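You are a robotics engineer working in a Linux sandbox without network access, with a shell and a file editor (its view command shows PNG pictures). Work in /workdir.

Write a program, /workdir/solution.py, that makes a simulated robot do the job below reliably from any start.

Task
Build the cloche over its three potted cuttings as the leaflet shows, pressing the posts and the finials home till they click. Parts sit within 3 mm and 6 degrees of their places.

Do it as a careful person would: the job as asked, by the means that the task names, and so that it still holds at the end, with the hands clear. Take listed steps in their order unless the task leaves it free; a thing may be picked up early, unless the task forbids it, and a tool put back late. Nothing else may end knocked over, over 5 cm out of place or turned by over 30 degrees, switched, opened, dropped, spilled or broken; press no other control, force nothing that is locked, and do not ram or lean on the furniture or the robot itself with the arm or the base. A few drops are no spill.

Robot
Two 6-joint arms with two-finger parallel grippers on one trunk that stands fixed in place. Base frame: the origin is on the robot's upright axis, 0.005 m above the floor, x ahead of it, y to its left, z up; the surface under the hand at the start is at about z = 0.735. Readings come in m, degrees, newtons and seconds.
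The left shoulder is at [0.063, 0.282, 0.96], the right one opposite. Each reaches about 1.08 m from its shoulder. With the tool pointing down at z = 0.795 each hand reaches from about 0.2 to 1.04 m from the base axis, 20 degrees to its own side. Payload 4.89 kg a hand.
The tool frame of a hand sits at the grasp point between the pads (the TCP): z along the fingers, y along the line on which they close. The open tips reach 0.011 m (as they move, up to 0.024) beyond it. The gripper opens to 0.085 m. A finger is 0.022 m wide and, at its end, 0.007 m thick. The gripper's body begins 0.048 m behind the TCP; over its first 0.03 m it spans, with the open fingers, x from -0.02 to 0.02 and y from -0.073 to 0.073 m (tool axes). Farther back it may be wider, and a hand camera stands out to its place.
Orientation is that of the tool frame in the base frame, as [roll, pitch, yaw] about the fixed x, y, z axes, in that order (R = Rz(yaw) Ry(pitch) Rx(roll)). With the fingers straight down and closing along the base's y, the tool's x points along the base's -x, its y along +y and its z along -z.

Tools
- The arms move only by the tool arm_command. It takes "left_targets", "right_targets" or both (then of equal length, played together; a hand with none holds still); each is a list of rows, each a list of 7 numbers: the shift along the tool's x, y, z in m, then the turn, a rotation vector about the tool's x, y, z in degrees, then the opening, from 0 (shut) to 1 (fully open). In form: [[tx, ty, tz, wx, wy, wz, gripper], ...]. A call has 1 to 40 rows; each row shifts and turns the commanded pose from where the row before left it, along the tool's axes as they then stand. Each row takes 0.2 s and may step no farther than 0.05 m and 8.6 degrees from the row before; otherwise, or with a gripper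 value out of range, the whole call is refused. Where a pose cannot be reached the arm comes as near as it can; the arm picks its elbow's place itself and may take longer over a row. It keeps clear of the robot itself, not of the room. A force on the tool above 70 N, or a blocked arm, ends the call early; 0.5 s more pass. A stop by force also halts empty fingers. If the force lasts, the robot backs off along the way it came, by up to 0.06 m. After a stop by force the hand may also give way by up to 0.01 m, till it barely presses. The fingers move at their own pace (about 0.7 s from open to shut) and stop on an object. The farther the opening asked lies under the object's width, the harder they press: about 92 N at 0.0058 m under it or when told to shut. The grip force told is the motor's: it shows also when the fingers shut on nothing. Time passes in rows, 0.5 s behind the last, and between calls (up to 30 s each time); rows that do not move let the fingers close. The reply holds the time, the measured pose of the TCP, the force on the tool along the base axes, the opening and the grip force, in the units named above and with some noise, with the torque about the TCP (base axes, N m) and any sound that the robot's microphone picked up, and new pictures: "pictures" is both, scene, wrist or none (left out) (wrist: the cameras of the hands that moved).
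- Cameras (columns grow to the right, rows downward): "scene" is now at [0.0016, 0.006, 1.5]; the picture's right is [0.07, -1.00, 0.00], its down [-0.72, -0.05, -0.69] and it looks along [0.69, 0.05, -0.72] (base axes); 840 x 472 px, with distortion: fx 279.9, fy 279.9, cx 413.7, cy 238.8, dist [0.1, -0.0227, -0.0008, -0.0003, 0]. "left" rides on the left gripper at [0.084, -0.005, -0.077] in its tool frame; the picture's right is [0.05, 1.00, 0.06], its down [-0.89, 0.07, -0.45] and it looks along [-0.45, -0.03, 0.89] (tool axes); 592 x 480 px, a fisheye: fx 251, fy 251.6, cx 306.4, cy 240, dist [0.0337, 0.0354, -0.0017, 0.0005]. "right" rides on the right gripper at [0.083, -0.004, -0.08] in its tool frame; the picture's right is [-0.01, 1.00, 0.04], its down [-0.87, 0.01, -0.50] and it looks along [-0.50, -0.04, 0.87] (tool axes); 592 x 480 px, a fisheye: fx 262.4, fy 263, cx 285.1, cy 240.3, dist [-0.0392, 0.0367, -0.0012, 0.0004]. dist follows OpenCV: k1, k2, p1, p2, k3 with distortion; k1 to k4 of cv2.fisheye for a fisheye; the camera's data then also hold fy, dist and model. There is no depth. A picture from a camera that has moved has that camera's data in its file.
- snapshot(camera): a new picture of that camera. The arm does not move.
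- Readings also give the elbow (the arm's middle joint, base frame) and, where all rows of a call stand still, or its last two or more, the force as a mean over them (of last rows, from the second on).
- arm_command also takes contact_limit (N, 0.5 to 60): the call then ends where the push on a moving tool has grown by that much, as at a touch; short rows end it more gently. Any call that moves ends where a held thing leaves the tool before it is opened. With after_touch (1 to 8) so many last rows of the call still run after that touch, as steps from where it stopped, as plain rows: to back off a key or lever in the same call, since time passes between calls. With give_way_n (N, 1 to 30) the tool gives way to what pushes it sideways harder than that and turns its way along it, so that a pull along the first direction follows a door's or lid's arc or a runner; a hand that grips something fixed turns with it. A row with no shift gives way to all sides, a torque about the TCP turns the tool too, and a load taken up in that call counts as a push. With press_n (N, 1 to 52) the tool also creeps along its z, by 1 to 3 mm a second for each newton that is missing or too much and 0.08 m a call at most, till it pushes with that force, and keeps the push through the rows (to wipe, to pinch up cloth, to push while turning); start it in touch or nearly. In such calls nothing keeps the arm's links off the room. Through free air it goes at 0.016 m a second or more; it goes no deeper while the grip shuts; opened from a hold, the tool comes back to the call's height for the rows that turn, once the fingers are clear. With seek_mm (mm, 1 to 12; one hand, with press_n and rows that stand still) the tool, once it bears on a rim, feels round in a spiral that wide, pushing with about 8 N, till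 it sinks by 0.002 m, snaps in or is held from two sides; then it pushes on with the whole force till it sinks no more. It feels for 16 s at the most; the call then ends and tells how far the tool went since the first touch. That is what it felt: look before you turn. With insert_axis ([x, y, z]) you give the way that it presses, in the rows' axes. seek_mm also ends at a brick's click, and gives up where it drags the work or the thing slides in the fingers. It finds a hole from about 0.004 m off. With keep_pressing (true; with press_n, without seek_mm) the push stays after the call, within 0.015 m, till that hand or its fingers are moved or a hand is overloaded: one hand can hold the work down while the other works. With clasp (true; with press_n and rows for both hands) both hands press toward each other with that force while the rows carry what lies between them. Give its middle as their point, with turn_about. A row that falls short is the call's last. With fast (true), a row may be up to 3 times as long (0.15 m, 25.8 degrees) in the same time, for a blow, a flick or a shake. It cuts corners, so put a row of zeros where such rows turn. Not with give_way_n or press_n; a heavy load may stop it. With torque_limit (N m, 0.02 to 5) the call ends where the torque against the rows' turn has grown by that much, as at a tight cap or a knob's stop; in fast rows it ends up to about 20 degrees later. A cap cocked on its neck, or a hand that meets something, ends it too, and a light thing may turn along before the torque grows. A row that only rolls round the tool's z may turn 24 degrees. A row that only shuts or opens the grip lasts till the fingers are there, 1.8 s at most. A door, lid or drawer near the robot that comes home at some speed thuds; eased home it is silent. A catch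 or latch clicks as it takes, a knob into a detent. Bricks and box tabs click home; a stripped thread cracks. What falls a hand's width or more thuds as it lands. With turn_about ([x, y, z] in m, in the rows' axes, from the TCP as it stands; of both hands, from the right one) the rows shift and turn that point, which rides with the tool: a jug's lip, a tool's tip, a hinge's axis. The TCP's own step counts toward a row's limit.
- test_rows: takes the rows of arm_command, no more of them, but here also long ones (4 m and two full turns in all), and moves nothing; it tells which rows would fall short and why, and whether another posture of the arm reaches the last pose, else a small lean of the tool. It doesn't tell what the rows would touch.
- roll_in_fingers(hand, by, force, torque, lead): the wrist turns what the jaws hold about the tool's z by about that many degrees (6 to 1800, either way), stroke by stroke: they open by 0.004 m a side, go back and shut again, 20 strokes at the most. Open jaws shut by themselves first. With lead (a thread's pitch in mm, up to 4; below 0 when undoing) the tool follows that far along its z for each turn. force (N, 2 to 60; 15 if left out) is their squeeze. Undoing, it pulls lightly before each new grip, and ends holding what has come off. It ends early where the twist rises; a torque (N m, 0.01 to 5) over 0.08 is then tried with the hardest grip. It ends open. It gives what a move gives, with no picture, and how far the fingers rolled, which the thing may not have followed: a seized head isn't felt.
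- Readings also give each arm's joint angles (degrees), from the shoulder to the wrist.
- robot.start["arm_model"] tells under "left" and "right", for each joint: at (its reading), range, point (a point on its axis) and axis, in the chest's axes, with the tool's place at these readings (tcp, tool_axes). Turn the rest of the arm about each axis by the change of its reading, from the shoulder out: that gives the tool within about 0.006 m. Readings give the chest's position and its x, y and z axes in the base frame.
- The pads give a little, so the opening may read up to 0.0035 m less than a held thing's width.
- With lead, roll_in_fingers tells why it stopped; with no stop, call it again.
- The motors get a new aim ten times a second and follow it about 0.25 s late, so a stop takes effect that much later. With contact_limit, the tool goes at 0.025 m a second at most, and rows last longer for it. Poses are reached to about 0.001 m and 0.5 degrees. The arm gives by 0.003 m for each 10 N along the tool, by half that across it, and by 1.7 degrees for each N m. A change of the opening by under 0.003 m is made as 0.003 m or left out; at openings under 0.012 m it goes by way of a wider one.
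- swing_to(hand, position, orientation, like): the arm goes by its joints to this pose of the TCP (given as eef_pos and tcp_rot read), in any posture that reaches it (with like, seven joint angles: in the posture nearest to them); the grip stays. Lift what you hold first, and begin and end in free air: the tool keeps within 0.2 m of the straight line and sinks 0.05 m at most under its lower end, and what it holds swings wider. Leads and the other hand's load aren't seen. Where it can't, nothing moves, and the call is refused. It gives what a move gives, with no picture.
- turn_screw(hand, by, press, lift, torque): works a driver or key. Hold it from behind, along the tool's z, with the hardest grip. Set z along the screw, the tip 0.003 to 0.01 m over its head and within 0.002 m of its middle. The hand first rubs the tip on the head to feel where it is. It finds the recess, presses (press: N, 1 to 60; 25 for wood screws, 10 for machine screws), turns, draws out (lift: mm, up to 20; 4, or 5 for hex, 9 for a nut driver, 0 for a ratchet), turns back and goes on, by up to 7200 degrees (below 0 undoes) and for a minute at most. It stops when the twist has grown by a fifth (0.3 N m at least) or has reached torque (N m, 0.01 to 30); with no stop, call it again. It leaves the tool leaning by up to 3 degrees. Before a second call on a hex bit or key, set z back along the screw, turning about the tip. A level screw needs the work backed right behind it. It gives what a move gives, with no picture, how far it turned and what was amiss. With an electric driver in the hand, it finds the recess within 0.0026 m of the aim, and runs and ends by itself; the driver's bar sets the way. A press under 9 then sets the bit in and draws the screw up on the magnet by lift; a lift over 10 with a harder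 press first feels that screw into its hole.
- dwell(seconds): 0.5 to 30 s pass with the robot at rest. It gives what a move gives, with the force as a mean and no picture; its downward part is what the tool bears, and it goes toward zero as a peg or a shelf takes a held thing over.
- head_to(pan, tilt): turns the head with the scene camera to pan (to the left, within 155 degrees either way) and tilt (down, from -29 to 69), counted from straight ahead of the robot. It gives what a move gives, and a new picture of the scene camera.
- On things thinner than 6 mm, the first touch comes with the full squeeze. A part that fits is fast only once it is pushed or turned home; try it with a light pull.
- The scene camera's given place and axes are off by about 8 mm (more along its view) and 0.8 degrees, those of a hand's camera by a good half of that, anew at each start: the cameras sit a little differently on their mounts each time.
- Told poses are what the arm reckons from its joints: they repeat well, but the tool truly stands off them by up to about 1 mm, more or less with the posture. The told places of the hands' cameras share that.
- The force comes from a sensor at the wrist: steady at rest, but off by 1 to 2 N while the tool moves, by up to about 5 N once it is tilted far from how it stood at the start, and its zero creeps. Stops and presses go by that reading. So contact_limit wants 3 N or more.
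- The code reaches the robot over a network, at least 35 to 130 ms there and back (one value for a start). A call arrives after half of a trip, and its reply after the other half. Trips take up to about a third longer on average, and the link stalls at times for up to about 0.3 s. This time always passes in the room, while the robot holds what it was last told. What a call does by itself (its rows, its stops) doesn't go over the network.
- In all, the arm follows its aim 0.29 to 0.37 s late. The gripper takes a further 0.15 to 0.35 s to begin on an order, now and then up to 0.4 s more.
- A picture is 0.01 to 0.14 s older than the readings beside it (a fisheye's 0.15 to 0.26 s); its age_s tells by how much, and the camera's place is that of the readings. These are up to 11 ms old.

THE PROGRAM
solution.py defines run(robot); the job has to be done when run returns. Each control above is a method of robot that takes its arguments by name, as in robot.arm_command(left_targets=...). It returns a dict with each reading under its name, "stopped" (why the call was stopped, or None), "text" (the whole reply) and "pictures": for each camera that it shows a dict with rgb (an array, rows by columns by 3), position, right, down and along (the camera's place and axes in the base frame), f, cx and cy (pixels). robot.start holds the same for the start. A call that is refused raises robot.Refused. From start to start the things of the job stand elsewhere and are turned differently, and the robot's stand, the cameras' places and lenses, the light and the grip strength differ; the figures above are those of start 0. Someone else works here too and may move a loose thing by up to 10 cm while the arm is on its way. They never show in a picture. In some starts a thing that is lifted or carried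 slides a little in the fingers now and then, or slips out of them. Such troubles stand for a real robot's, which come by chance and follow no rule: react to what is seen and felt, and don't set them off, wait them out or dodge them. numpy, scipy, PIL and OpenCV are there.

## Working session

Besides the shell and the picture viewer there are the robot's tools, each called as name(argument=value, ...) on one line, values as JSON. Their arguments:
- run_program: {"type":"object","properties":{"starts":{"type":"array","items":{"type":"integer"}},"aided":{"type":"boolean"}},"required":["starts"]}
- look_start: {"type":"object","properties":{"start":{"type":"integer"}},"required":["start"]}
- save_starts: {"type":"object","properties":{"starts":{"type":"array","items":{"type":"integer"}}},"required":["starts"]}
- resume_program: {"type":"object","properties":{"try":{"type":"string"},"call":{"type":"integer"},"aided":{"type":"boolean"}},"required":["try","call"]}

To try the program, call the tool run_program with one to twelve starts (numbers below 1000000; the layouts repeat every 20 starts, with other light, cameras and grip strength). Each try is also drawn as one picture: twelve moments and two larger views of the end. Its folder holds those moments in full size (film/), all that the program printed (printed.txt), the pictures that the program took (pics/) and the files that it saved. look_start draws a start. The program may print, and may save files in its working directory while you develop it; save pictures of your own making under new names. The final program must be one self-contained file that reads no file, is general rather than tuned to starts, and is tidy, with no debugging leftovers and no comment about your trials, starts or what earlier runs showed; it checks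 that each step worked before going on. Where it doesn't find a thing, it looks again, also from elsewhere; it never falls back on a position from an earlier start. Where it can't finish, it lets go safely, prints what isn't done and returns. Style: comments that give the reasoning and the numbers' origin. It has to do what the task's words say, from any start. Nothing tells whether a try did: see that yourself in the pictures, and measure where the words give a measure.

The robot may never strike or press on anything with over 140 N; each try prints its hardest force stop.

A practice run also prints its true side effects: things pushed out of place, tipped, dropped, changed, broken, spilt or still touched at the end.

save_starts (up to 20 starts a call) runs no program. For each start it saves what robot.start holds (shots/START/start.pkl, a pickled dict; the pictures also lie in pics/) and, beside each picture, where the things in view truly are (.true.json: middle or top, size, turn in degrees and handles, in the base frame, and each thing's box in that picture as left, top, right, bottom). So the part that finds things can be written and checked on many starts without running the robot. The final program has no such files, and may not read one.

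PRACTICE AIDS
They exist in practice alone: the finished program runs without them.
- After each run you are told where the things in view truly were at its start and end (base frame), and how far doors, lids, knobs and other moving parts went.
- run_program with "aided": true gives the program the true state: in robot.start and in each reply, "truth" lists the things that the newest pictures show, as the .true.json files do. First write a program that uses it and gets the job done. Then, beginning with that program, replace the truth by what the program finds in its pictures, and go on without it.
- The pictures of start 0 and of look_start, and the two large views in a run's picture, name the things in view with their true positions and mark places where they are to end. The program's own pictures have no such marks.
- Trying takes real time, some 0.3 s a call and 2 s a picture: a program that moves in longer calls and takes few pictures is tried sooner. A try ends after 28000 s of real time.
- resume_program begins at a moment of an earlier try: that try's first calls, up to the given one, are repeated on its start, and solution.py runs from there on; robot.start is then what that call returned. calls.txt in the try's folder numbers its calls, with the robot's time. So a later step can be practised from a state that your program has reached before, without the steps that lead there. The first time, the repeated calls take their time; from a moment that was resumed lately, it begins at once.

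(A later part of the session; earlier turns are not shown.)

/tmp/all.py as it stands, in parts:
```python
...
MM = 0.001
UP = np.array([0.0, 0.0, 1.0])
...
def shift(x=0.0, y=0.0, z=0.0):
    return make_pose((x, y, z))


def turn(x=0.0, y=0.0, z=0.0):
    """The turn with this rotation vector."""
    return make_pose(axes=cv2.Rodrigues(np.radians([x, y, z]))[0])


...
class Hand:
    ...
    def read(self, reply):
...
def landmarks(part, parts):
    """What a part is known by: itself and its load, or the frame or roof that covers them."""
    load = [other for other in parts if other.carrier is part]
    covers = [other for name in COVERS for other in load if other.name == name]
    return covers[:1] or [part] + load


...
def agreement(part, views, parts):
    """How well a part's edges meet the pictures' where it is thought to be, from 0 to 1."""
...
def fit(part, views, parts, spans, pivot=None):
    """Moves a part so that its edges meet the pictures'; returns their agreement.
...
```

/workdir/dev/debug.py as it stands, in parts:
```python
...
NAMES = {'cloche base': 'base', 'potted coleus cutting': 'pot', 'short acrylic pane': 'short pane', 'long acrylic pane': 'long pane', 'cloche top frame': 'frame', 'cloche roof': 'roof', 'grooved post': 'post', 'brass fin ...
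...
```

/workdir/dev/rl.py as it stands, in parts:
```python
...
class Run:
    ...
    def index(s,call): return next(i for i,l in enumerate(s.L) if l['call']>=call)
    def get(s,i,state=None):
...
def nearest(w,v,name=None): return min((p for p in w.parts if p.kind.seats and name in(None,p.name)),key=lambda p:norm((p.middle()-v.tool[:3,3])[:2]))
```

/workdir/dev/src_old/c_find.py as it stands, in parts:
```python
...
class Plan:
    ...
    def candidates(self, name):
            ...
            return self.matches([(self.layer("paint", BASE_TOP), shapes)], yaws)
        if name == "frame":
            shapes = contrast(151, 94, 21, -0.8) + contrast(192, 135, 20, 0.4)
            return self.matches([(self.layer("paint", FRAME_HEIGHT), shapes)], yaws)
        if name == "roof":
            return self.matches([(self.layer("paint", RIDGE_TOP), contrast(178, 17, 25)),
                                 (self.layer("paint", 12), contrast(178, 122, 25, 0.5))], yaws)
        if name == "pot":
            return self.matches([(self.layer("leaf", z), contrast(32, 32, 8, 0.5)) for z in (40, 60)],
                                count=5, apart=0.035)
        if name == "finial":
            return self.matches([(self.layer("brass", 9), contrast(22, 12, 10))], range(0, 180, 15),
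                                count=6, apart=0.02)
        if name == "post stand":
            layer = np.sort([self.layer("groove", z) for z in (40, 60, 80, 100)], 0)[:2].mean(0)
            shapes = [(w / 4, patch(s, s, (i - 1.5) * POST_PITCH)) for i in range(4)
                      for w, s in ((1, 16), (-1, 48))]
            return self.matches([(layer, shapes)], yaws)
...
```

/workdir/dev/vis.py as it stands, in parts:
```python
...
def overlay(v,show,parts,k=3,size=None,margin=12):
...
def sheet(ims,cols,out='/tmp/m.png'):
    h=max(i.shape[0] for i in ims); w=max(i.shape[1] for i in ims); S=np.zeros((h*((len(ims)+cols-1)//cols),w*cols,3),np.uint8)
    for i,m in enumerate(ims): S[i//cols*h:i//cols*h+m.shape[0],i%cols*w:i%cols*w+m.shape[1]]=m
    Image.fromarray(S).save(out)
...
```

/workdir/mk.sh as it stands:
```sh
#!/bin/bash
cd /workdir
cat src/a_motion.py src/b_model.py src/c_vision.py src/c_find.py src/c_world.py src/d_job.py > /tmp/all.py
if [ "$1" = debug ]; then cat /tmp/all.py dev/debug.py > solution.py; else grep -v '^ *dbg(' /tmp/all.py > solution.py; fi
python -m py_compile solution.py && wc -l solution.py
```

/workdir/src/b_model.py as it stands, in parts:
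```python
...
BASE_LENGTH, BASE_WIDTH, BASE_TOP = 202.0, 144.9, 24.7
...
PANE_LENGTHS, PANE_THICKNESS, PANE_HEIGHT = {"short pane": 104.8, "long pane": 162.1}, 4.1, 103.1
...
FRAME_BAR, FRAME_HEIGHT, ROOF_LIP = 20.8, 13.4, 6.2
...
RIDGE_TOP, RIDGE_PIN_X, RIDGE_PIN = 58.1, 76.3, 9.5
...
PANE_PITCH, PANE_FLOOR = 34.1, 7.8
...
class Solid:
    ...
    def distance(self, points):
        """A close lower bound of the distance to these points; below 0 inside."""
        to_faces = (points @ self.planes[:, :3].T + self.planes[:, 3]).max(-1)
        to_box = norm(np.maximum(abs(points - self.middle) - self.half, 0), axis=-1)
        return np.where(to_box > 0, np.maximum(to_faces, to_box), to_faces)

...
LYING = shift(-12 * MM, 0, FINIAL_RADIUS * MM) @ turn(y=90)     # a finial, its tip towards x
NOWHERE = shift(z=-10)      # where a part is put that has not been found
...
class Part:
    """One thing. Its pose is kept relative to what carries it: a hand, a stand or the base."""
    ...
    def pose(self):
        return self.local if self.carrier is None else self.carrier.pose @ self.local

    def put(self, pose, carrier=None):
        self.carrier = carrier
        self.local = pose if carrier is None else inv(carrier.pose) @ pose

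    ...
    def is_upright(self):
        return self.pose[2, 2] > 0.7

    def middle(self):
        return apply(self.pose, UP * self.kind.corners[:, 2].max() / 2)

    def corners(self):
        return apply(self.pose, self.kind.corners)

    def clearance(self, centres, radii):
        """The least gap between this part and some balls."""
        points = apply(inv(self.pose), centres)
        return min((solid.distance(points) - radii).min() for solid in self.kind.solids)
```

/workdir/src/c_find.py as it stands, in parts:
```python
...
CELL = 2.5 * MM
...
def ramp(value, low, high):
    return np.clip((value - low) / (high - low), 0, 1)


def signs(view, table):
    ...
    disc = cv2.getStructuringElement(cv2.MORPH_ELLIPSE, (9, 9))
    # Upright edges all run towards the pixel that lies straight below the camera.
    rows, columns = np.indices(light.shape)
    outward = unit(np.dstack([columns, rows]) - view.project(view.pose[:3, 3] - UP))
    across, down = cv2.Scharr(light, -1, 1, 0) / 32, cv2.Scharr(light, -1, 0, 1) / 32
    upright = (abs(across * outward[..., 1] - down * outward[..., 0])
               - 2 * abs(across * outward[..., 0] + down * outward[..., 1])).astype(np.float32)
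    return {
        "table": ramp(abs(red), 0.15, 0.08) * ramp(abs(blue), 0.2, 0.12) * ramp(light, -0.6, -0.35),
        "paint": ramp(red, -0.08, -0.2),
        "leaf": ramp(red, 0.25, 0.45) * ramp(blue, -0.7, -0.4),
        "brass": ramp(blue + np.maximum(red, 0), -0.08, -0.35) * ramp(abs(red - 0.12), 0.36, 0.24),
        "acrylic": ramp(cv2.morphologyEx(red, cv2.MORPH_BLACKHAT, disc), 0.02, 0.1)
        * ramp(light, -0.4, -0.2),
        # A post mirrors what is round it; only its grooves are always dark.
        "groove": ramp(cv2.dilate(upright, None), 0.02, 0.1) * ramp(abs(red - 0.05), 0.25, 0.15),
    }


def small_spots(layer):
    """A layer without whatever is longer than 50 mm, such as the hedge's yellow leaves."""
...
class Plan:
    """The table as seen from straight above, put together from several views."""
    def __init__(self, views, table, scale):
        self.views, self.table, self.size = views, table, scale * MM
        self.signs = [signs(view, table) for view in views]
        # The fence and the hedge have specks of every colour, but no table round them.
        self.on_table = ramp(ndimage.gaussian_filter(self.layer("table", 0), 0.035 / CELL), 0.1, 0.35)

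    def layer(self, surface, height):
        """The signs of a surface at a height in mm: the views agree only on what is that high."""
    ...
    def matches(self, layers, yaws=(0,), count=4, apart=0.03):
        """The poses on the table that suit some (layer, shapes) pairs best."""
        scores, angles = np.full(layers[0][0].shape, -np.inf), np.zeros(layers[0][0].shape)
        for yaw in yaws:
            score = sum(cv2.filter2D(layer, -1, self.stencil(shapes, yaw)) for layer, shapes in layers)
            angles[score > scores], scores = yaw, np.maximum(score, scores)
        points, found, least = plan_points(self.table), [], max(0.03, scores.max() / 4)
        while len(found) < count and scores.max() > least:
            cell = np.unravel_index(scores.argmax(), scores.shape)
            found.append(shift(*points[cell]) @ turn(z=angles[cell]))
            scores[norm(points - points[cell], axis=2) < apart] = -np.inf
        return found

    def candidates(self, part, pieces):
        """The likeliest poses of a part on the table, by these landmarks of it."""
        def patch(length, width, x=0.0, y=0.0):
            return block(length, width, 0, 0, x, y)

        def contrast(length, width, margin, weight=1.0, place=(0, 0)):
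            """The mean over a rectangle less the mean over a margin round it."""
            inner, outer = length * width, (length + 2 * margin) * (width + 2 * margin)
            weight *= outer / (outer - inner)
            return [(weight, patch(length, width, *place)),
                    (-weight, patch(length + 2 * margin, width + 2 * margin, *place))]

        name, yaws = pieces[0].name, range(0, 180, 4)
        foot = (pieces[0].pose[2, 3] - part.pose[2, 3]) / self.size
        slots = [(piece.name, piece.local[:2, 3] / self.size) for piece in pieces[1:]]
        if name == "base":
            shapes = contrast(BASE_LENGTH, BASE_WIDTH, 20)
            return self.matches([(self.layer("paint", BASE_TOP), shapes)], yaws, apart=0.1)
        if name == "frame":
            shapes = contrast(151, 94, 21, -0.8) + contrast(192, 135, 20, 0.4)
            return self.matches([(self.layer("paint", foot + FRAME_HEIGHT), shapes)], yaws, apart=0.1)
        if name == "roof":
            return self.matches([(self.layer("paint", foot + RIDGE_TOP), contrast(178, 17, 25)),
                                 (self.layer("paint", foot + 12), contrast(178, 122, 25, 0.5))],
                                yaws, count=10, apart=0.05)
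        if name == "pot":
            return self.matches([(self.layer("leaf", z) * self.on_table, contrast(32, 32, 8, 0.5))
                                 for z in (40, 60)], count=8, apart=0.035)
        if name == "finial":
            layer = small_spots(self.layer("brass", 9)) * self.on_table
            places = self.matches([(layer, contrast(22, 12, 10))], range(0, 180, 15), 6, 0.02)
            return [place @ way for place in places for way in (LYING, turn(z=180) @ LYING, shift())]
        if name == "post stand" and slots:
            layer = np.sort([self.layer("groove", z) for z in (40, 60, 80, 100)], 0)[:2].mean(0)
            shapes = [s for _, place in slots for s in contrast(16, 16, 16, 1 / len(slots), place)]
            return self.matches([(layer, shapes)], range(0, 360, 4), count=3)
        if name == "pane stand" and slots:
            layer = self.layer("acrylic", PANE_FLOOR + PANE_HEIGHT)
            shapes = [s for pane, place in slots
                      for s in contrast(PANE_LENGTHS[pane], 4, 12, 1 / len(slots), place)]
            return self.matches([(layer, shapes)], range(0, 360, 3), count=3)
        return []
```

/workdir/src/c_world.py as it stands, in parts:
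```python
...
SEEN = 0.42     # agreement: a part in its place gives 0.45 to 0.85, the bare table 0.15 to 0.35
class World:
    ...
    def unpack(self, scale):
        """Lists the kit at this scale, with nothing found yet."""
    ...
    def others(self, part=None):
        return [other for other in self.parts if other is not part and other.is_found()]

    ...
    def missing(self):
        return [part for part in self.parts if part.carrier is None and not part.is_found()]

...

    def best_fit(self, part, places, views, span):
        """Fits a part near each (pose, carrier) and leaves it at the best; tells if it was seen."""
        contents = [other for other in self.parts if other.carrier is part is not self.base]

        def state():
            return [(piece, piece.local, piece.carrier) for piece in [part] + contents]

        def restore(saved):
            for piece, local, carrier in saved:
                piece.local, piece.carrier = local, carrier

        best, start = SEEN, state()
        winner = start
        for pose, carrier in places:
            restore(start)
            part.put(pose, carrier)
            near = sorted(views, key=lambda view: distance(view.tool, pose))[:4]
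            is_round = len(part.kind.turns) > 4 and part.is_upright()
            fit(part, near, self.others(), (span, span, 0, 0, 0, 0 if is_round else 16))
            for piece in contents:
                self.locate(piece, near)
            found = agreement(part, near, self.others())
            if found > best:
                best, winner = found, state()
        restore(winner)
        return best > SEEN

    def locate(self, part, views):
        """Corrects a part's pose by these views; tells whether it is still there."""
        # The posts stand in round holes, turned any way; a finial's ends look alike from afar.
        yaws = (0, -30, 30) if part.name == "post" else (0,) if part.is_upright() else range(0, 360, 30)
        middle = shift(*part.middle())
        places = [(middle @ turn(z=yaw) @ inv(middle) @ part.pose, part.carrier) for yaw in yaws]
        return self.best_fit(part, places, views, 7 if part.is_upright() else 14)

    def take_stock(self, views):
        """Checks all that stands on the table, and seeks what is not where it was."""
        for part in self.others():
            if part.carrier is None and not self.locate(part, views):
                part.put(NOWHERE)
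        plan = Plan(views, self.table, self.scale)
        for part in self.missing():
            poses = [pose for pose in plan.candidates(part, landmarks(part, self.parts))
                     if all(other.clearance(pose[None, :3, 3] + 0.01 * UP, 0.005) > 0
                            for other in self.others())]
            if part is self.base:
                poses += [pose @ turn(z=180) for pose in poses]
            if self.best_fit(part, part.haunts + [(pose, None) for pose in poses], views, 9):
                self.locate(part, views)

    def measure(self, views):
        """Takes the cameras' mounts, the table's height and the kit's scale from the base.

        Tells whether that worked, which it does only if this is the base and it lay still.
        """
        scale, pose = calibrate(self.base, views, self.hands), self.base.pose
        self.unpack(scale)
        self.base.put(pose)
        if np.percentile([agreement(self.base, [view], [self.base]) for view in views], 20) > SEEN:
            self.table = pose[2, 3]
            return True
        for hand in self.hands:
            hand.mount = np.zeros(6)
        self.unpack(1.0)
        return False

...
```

View /tmp/m.png

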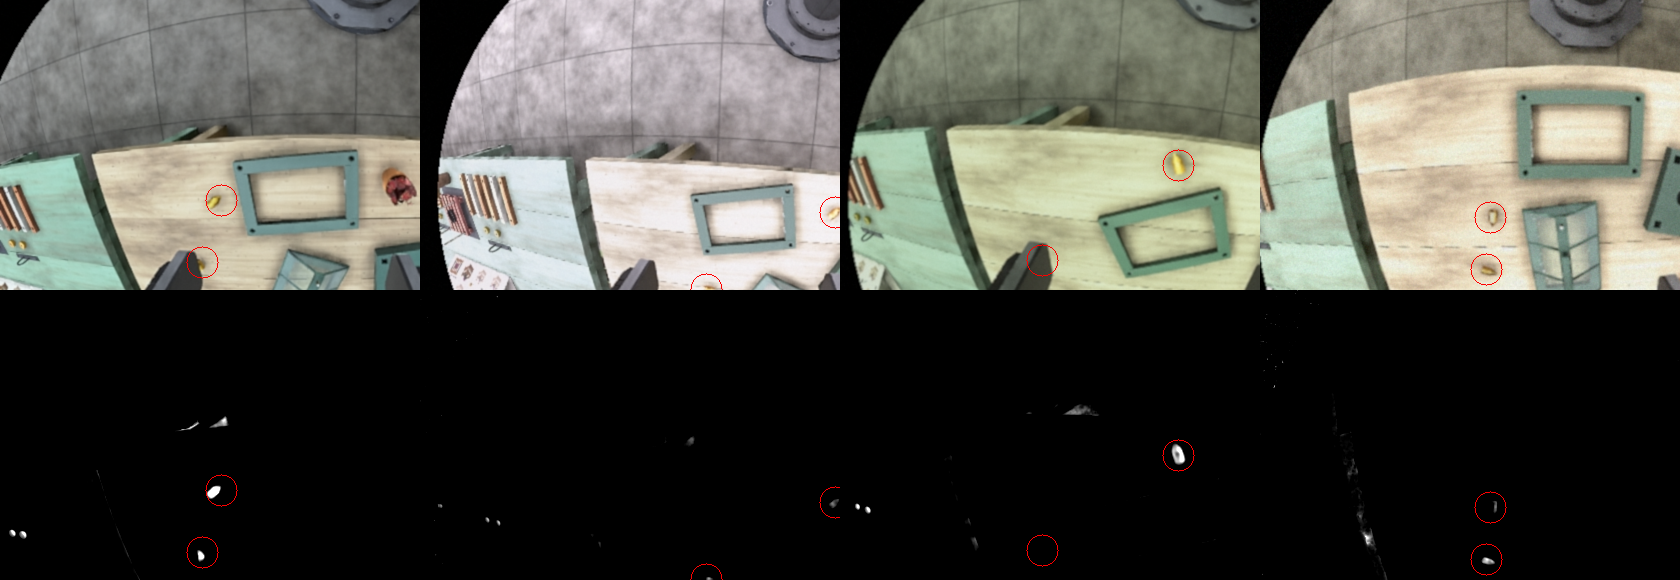

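```bash
cd /workdir && export OMP_NUM_THREADS=1 && python - <<'EOF'
p='src/c_find.py'; s=open(p).read()
s=s.replace('ramp(light, -0.6, -0.35)','ramp(light, -0.45, -0.25)')
s=s.replace('''ramp(blue + np.maximum(red, 0), -0.08, -0.35) * ramp(abs(red - 0.12), 0.36, 0.24)''','''ramp(blue + np.maximum(red, 0) / 2, -0.07, -0.3) * ramp(abs(red - 0.15), 0.35, 0.23)''')
s=s.replace('''self.on_table = ramp(ndimage.gaussian_filter(self.layer("table", 0), 0.035 / CELL), 0.1, 0.35)''','''self.on_table = ndimage.gaussian_filter(self.layer("table", 0), 0.03 / CELL) ** 2''')
s=s.replace('''self.matches([(self.layer("leaf", z) * self.on_table, contrast(32, 32, 8, 0.5))
                                 for z in (40, 60)], count=8, apart=0.035)''','''self.matches([(self.layer("leaf", z), contrast(32, 32, 8, 0.5)) for z in (40, 60)],
                                count=8, apart=0.035)''')
open(p,'w').write(s)
EOF
./mk.sh debug; cd dev; python t_brass.py ../runs/014* ../runs/015* $(seq 0 9) > /tmp/a.txt & python t_brass.py $(seq 10 39) > /tmp/b.txt; wait; cat /tmp/a.txt /tmp/b.txt | cut -d']' -f1,2 | paste - - - 
```

```text
1634 solution.py
_start0 [0.33 0.53] 0.03 [0.57 0.61	_start1 [0.45 0.49] 0.03 [ 0.99 -0.61	start19 [0.51 0.57] 0.08 [ 0.56 -0.45
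_start9 [0.33 0.45] 0.07 [0.81 0.25	start22 [0.5  0.51] 0.03 [0.51 0.42	start23 [0.17 0.44] 0.06 [0.41 0.38
start24 [0.55 0.61] 0.04 [0.87 0.64	start25 [0.21 0.23] 0.06 [0.46 0.75	start26 [0.54 0.56] 0.04 [ 1.07 -0.38
start27 [0.44 0.5 ] 0.09 [ 1.08 -0.2 	start28 [0.5  0.54] 0.13 [ 1.12 -0.06	start30 [0.41 0.52] 0.03 [0.57 0.52
0 [0.26 0.44] 0.04 [0.6  0.29	1 [0.45 0.46] 0.04 [0.58 0.33	2 [0.55 0.63] 0.14 [0.7  0.35
3 [0.11 0.43] 0.06 [0.51 0.02	4 [0.39 0.48] 0.04 [0.68 0.2 	5 [0.33 0.35] 0.18 [ 0.67 -0.04
6 [0.41 0.47] 0.05 [0.54 0.23	7 [0.36 0.41] 0.04 [0.58 0.19	8 [0.21 0.46] 0.04 [0.61 0.37
9 [0.24 0.29] 0.18 [0.63 0.05	10 [0.02 0.32] 0.10 [ 0.52 -0.37	11 [0.54 0.54] 0.05 [0.76 0.02
12 [0.53 0.55] 0.05 [0.53 0.4 	13 [0.19 0.51] 0.04 [ 0.84 -0.6 	14 [0.13 0.2 ] 0.10 [0.75 0.36
15 [0.4  0.55] 0.04 [0.73 0.22	16 [0.3 0.4] 0.03 [ 0.55 -0.01	17 [0.32 0.41] 0.08 [ 0.58 -0.65
18 [0.5  0.51] 0.03 [ 0.53 -0.46	19 [0.6  0.61] 0.15 [0.84 0.75	20 [0.01 0.4 ] 0.04 [ 0.5  -0.34
21 [0.46 0.52] 0.03 [ 0.76 -0.61	22 [0.28 0.34] 0.03 [0.52 0.42	23 [0.13 0.5 ] 0.11 [0.44 0.24
24 [0.57 0.61] 0.02 [0.57 0.47	25 [0.2 0.2] 0.13 [0.47 0.75	26 [0.52 0.53] 0.05 [0.49 0.11
27 [0.46 0.51] 0.04 [ 0.43 -0.02	28 [0.26 0.4 ] 0.14 [ 0.57 -0.35	29 [0.51 0.56] 0.02 [ 0.82 -0.73
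30 [0.41 0.45] 0.07 [0.59 0.35	31 [0.39 0.46] 0.10 [0.76 0.11	32 [0.16 0.32] 0.06 [0.49 0.09
33 [0.23 0.39] 0.06 [0.63 0.38	34 [0.16 0.21] 0.09 [0.73 0.32	35 [0.4  0.42] 0.05 [ 0.53 -0.16
36 [0.32 0.33] 0.07 [0.59 0.08	37 [0.5  0.56] 0.04 [ 0.75 -0.66	38 [0.56 0.61] 0.04 [0.66 0.21
39 [0.07 0.1 ] 0.07 [0.63 0.46		
```

```bash
cd /workdir && export OMP_NUM_THREADS=1 && python - <<'EOF'
p='src/c_find.py'; s=open(p).read()
s=s.replace('max(0.03, scores.max() / 4)','max(0.02, scores.max() / 8)')
old=s[s.index('        if name == "base":'):]
new='''        if name == "base":
            shapes = contrast(BASE_LENGTH, BASE_WIDTH, 20)
            places = self.matches([(self.layer("paint", BASE_TOP), shapes)], yaws, apart=0.1)
        elif name == "frame":
            shapes = contrast(151, 94, 21, -0.8) + contrast(192, 135, 20, 0.4)
            places = self.matches([(self.layer("paint", foot + FRAME_HEIGHT), shapes)], yaws, apart=0.1)
        elif name == "roof":
            places = self.matches([(self.layer("paint", foot + RIDGE_TOP), contrast(178, 17, 25)),
                                   (self.layer("paint", foot + 12), contrast(178, 122, 25, 0.5))],
                                  yaws, count=10, apart=0.05)
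        elif name == "pot":
            places = self.matches([(self.layer("leaf", z), contrast(32, 32, 8, 0.5)) for z in (40, 60)],
                                  count=6, apart=0.035)
        elif name == "finial":
            layer = small_spots(self.layer("brass", 9)) * self.on_table
            places = self.matches([(layer, contrast(22, 12, 10))], range(0, 180, 15), 6, 0.02)
        elif name == "post stand" and slots:
            layer = np.sort([self.layer("groove", z) for z in (40, 60, 80, 100)], 0)[:2].mean(0)
            shapes = [s for _, place in slots for s in contrast(16, 16, 16, 1 / len(slots), place)]
            places = self.matches([(layer, shapes)], range(0, 360, 4), count=3)
        elif name == "pane stand" and slots:
            layer = self.layer("acrylic", PANE_FLOOR + PANE_HEIGHT)
            shapes = [s for pane, place in slots
                      for s in contrast(PANE_LENGTHS[pane], 4, 12, 1 / len(slots), place)]
            places = self.matches([(layer, shapes)], range(0, 360, 3), count=3)
        else:
            places = []
        return places
'''
s=s.replace('''            places = self.matches([(layer, contrast(22, 12, 10))], range(0, 180, 15), 6, 0.02)
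            return [place @ way for place in places for way in (LYING, turn(z=180) @ LYING, shift())]
''','''            return self.matches([(layer, contrast(22, 12, 10))], range(0, 180, 15), 6, apart=0.02)
''')
s=s.replace('"""The likeliest poses of a part on the table, by these landmarks of it."""','"""The places on the table where these landmarks of a part show, the clearest first."""')
open(p,'w').write(s)
p='src/c_world.py'; s=open(p).read()
old=s[s.index('    def take_stock'):s.index('    def measure')]
new='''    def seek(self, part, plan):
        """Looks for a missing part wherever the plan shows signs of it."""
        places = [place for place in plan.candidates(part, landmarks(part, self.parts))
                  if all(other.clearance(place[None, :3, 3] + 0.01 * UP, 0.005) > 0
                         for other in self.others())]
        ways = {"base": [shift(), turn(z=180)],
                "finial": [shift(), LYING, turn(z=180) @ LYING]}.get(part.name, [shift()])
        # A small outline fits any clutter, so for small parts the clearest colour goes first.
        rounds = [[place] for place in places] if part.name in ("pot", "finial") else []
        for chosen in rounds or [places]:
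            guesses = part.haunts + [(place @ way, None) for place in chosen for way in ways]
            if self.best_fit(part, guesses, plan.views, 9):
                self.locate(part, plan.views)
                break

    def take_stock(self, views):
        """Checks all that stands on the table, and seeks what is not surely where it was."""
        for part in self.others():
            if part.carrier is None and (part.name == "finial" or not self.locate(part, views)):
                part.put(NOWHERE)
        plan = Plan(views, self.table, self.scale)
        for part in self.missing():
            self.seek(part, plan)

'''
s=s.replace(old,new)
open(p,'w').write(s)
EOF
./mk.sh debug; cd dev; cat > t_stock.py <<'EOF'
from rl import *
for d in sys.argv[1:]:
    r=Run(d); V=[r.get(i,21)[1] for i in range(8)]; w=r.get(21)[0]; b=w.base.pose; w.unpack(w.scale); w.base.put(b); t0=time.time(); w.take_stock(V); T=sum((v.truth for v in V),[]); o=[]
    for p in w.parts:
        C=[t for t in T if NAMES.get(t['name'])==p.name]
        if C: o.append('%s %.0f'%(p.name[:3],min(norm(t['centre']-p.middle()) for t in C)*1e3))
    print(d[-7:],*o,'%.0fs'%(time.time()-t0),flush=True)
EOF
python t_stock.py ../runs/014* ../runs/015_start2[23] > /tmp/a.txt & python t_stock.py ../runs/015_start2[4-9] ../runs/015_start30 > /tmp/b.txt; wait; cat /tmp/a.txt /tmp/b.txt
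cat > t_x.py <<'EOF'
from rl import *
ims=[]
r=Run('015_start24')
for c in (380,400):
    k=r.index(c); w=r.get(k+1)[0]; p=[p for p in w.parts if p.name=='finial' and p.pose[0,3]>.8][0]
    V=sorted([r.get(i,k+1)[1] for i in range(k-7,k+1)],key=lambda v:distance(v.tool,p.pose))[:3]
    ims+=[overlay(v,[p],w.others(),size=330,margin=50) for v in V]
sheet(ims,3)
EOF
python t_x.py;  awk '$1>=400 && $1<=470' ../runs/015_start24/dbg.txt | grep finial | cut -c1-140
```

```text
1642 solution.py
_start0 bas 1 fra 2 roo 2 pot 1 pot 1 pot 1 fin 0 fin 1 pos 2 sho 1 pos 1 sho 1 pos 1 lon 2 pos 2 lon 3 24s
_start1 bas 1 fra 1 roo 1 pot 1 pot 1 pot 1 fin 1 fin 1 pos 0 sho 2 pos 1 sho 1 pos 1 lon 1 pos 2 lon 1 22s
start19 bas 0 fra 1 roo 2 pot 1 pot 1 pot 0 fin 1 fin 1 pos 1 sho 1 pos 1 sho 1 pos 1 lon 1 pos 1 lon 1 23s
_start9 bas 1 fra 1 roo 1 pot 1 pot 1 pot 1 fin 1 fin 1 pos 0 sho 1 pos 0 sho 0 pos 0 lon 1 pos 1 lon 0 28s
start22 bas 2 fra 2 roo 2 pot 3 pot 3 pot 4 fin 3 fin 2 pos 4 sho 4 pos 1 sho 1 pos 3 lon 3 pos 8 lon 3 24s
start23 bas 2 fra 2 roo 2 pot 1 pot 2 pot 1 fin 2 fin 2 pos 1 sho 2 pos 1 sho 1 pos 1 lon 1 pos 1 lon 2 23s
start24 bas 1 fra 1 roo 1 pot 1 pot 1 pot 1 fin 0 fin 1 pos 1 sho 1 pos 1 sho 1 pos 1 lon 1 pos 1 lon 1 27s
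start25 bas 3 fra 1 roo 2 pot 2 pot 2 pot 2 fin 2 fin 899 pos 3 sho 3 pos 2 sho 2 pos 3 lon 2 pos 3 lon 3 22s
start26 bas 1 fra 1 roo 1 pot 1 pot 1 pot 1 fin 2 fin 2 pos 0 sho 0 pos 1 sho 0 pos 2 lon 1 pos 1 lon 1 21s
start27 bas 1 fra 2 roo 2 pot 1 pot 1 pot 1 fin 2 fin 3 pos 1 sho 1 pos 1 sho 1 pos 1 lon 0 pos 1 lon 2 24s
start28 bas 1 fra 1 roo 2 pot 1 pot 2 pot 2 fin 1 fin 2 pos 0 sho 2 pos 1 sho 2 pos 1 lon 1 pos 1 lon 2 26s
start30 bas 1 fra 1 roo 1 pot 1 pot 1 pot 0 fin 1 fin 1 pos 1 sho 1 pos 1 sho 1 pos 1 lon 1 pos 1 lon 1 26s
 400 stock finial [ 830.9 -313.   739.8] 0.54 err [-8.5  1.7  0.2] yaw -2.1 tilt 90 BIG
 400 stock finial [ 717.4 -442.6  739.8] 0.66 err [ 0.5 -0.8  0.2] yaw -1.7 tilt 90
 400 finial cost inf
 400 SETBACK no hand can take the finial to its place
 420 stock finial [ 820.8 -312.6  739.8] 0.58 err [ 0.9 -0.8  0.2] yaw 6.4 tilt 90
 420 stock finial [ 718.3 -442.7  739.8] 0.69 err [-0.1 -0.7  0.2] yaw -2.5 tilt 90
 420 finial cost 10.63
 422 locate finial True 0.75 moved [0.9 0.4] err [ 0.2 -0.5  0.2] yaw 3.4 tilt 90
 426 grip finial right 15.0 81.2 [-0.   0.1 -0. ] [ 0. -0.  0.] posture 0.54 15 16 lean 45
 433 touch finial 1.19
 438 locate finial True 0.69 moved [-1.5  1.3] err [ 0.5 -0.3  0.9] yaw -41.0 tilt 0
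 442 grip finial right 14.7 81.5 [ 0.   0.1 -0. ] [ 0.3 -0.1  0. ] posture 0.50 -0 13 lean 0
 445 held finial 0.61 [0. 0. 0.] err [ 0.4 -0.3  1.2] yaw -41.3 tilt 1
 453 touch finial 1.63
 460 SET finial True 0.56 err [ 0.5 -0.3  1.8] yaw -40.4 tilt 0
 460 finial cost 10.0
 462 locate finial True 0.78 moved [-1.  -0.7] err [ 0.4 -0.   0.2] yaw -1.0 tilt 90
 466 grip finial right 15.0 82.1 [-0.   0.8 -0. ] [0.1 0.  0.1] posture 0.54 29 76 lean 30
```

View /tmp/m.png

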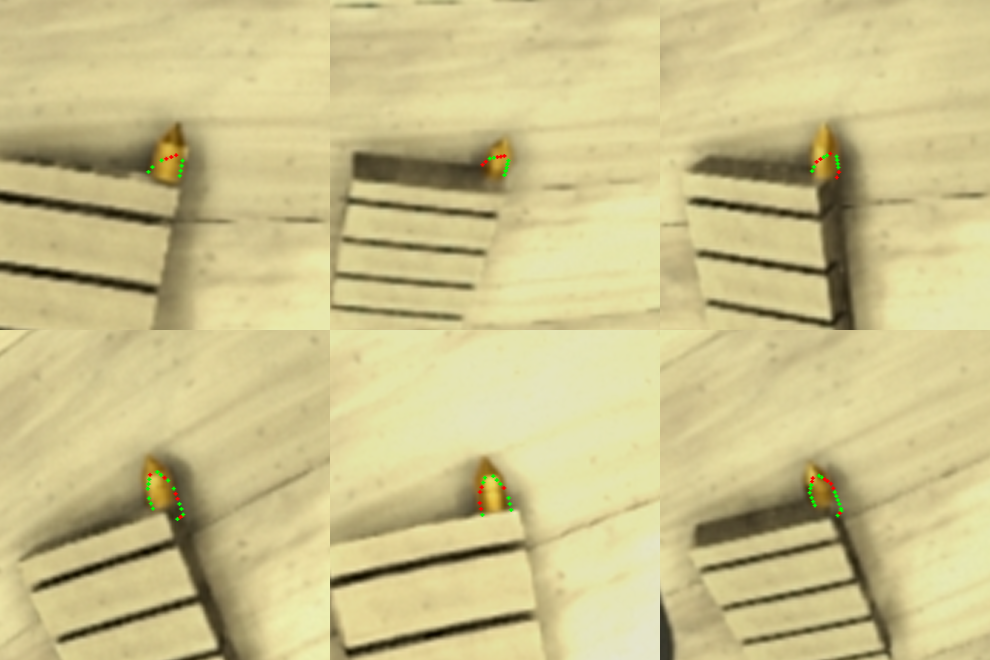

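```bash
cd /workdir/dev && export OMP_NUM_THREADS=1 && cat > t_x.py <<'EOF'
from rl import *
ims=[]
r=Run('015_start25'); V=[r.get(i,21)[1] for i in range(8)]; w=r.get(20,21)[0]
F=[p for p in w.parts if p.name=='finial']
for p in F: p.put(NOWHERE)
P=Plan(V,w.table,w.scale)
for place in P.candidates(p,[p])[:3]:
    near=sorted(V,key=lambda v:distance(v.tool,place))[:4]; R=[]
    for way in (shift(),LYING,turn(z=180)@LYING):
        p.put(place@way); R.append((fit(p,near,w.others(),(9,9,0,0,0,16)),p.pose))
    print(place[:2,3],[round(q,2) for q,_ in R]); p.put(max(R,key=lambda r:r[0])[1])
    ims+=[overlay(v,[p],w.others(),size=250,margin=12) for v in near]
sheet(ims,4)
EOF
python t_x.py
cat > t_dir.py <<'EOF'
from rl import *
for d in sys.argv[1:]:
    r=Run(d); o=[]
    for i,l in enumerate(r.L):
        if l['tag']=='pick':
            w,v=r.get(i); p=nearest(w,v)
            if p.name=='finial':
                t=min((t for t in v.truth if 'finial' in t['name']),key=lambda t:norm(t['centre']-p.middle()),default=None)
                if t is None or norm(t['centre']-p.middle())>.02: continue
                P=p.pose; m=shift(*p.middle()[:2],w.table); R=[]
                for yaw in range(0,360,30): p.put(m@turn(z=yaw)@LYING); R.append((fit(p,[v],w.others(),(14,14,0,0,0,16)),p.pose[:3,2]))
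                p.put(m); qs=fit(p,[v],w.others(),(14,14,0,0,0,0))
                q,z=max(R,key=lambda r:r[0]); o.append('%s %.2f/%.2f s%.2f'%('L' if t['tilt']==90 else 'S',q,max(a for a,b in R if b@z<.9),qs))
    print(d[-7:],*o,sep=' | ')
EOF
python t_dir.py ../runs/014* ../runs/015*
```

```text
[ 0.56 -0.35] [np.float64(0.34), np.float64(0.38), np.float64(0.36)]
[ 0.66 -0.12] [np.float64(0.41), np.float64(0.44), np.float64(0.65)]
[0.64 0.75] [np.float64(0.24), np.float64(0.3), np.float64(0.34)]
_start0 | L 0.64/0.42 s0.36 | S 0.48/0.43 s0.63 | L 0.66/0.59 s0.48 | S 0.47/0.44 s0.52 | L 0.78/0.41 s0.45 | S 0.54/0.48 s0.72
_start1 | L 0.75/0.47 s0.48 | L 0.71/0.51 s0.46 | S 0.53/0.45 s0.77 | L 0.74/0.49 s0.59 | S 0.50/0.50 s0.73
start19 | L 0.77/0.45 s0.51 | S 0.47/0.43 s0.65 | L 0.79/0.41 s0.57 | S 0.58/0.50 s0.74
_start9 | L 0.76/0.43 s0.46 | S 0.55/0.49 s0.75 | L 0.80/0.45 s0.48 | S 0.53/0.47 s0.65
start22 | L 0.82/0.47 s0.42 | S 0.49/0.42 s0.65 | L 0.73/0.45 s0.42 | S 0.51/0.42 s0.67 | S 0.50/0.45 s0.63 | S 0.46/0.36 s0.61 | L 0.78/0.48 s0.41 | S 0.50/0.46 s0.64
start23 | L 0.75/0.53 s0.46 | S 0.55/0.49 s0.58
start24 | L 0.78/0.50 s0.45 | L 0.75/0.50 s0.52 | S 0.49/0.45 s0.69 | L 0.78/0.50 s0.41 | S 0.57/0.42 s0.73
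start25
start26 | L 0.80/0.60 s0.50 | S 0.52/0.50 s0.72 | L 0.84/0.44 s0.47 | S 0.52/0.44 s0.71
start27
start28 | L 0.77/0.45 s0.52 | L 0.77/0.42 s0.63 | S 0.54/0.45 s0.75 | L 0.82/0.41 s0.43 | S 0.46/0.45 s0.71
start30 | L 0.71/0.34 s0.40 | S 0.49/0.43 s0.67 | L 0.81/0.46 s0.40 | S 0.49/0.40 s0.62
```

View /tmp/m.png

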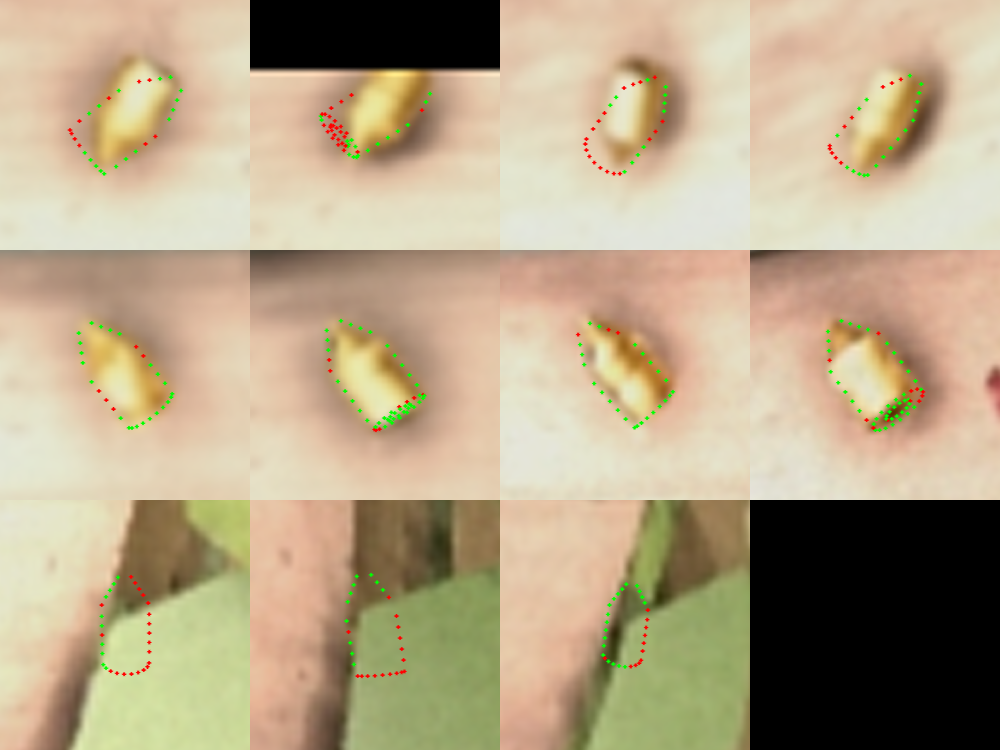

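```bash
cd /workdir && export OMP_NUM_THREADS=1 && python - <<'EOF'
p='src/c_world.py'; s=open(p).read()
old=s[s.index('    def best_fit'):s.index('    def take_stock')]
new='''    def is_vacant(self, points, part, margin):
        return all(other.clearance(points, margin) > 0 for other in self.others(part))

    def variants(self, part, pose):
        """The ways in which a part may stand or lie at about this pose."""
        if part.name == "post":     # the stand's holes are round
            return [pose @ turn(z=yaw) for yaw in (0, -30, 30)]
        if part.name == "finial" and pose[2, 3] < self.table + 0.02:
            place = shift(*Part(part.kind, pose).middle()[:2], self.table)
            return [place] + [place @ turn(z=yaw) @ LYING for yaw in range(0, 360, 30)]
        return [pose]

    def best_fit(self, part, places, views, span):
        """Fits a part near each (pose, carrier) and leaves it at the best; tells if it was seen."""
        contents = [other for other in self.parts if other.carrier is part is not self.base]

        def state():
            return [(piece, piece.local, piece.carrier) for piece in [part] + contents]

        def restore(saved):
            for piece, local, carrier in saved:
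                piece.local, piece.carrier = local, carrier

        best, start = SEEN, state()
        winner = start
        for place, carrier in places:
            near = sorted(views, key=lambda view: distance(view.tool, place))[:4]
            for pose in self.variants(part, place):
                restore(start)
                part.put(pose, carrier)
                is_round = len(part.kind.turns) > 4 and part.is_upright()
                fit(part, near, self.others(), (span, span, 0, 0, 0, 0 if is_round else 16))
                for piece in contents:
                    self.locate(piece, near)
                # With a dozen turns to choose from, a lying pose fits a little better by chance.
                found = agreement(part, near, self.others()) - 0.05 * (not part.is_upright())
                if found > best and (part.name != "finial"
                                     or self.is_vacant(part.corners(), part, -3 * MM)):
                    best, winner = found, state()
        restore(winner)
        return best > SEEN

    def locate(self, part, views):
        """Corrects a part's pose by these views; tells whether it is still there."""
        return self.best_fit(part, [(part.pose, part.carrier)], views, 7 if part.is_upright() else 14)

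    def seek(self, part, plan):
        """Looks for a missing part where it was lost, and wherever the plan shows signs of it."""
        places = [place for place in plan.candidates(part, landmarks(part, self.parts))
                  if self.is_vacant(place[None, :3, 3] + 0.01 * UP, part, 5 * MM)]
        if part is self.base:
            places += [place @ turn(z=180) for place in places]
        # A small outline fits any clutter, so for small parts the clearest colour goes first.
        rounds = [[place] for place in places] if part.name in ("pot", "finial") else []
        for chosen in rounds or [places]:
            if self.best_fit(part, part.haunts + [(place, None) for place in chosen], plan.views, 9):
                self.locate(part, plan.views)
                break

'''
s=s.replace(old,new)
open(p,'w').write(s)
EOF
./mk.sh debug; cd dev; python t_stock.py ../runs/015_start22 > /tmp/a.txt & python t_stock.py ../runs/015_start25 > /tmp/b.txt; wait; cat /tmp/a.txt /tmp/b.txt
```

```text
1651 solution.py
start22 bas 2 fra 2 roo 2 pot 3 pot 3 pot 4 fin 3 fin 2 pos 4 sho 4 pos 1 sho 1 pos 3 lon 3 pos 8 lon 3 25s
start25 bas 3 fra 1 roo 2 pot 2 pot 2 pot 2 fin 2 fin 2 pos 3 sho 3 pos 2 sho 2 pos 3 lon 2 pos 3 lon 3 24s
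```

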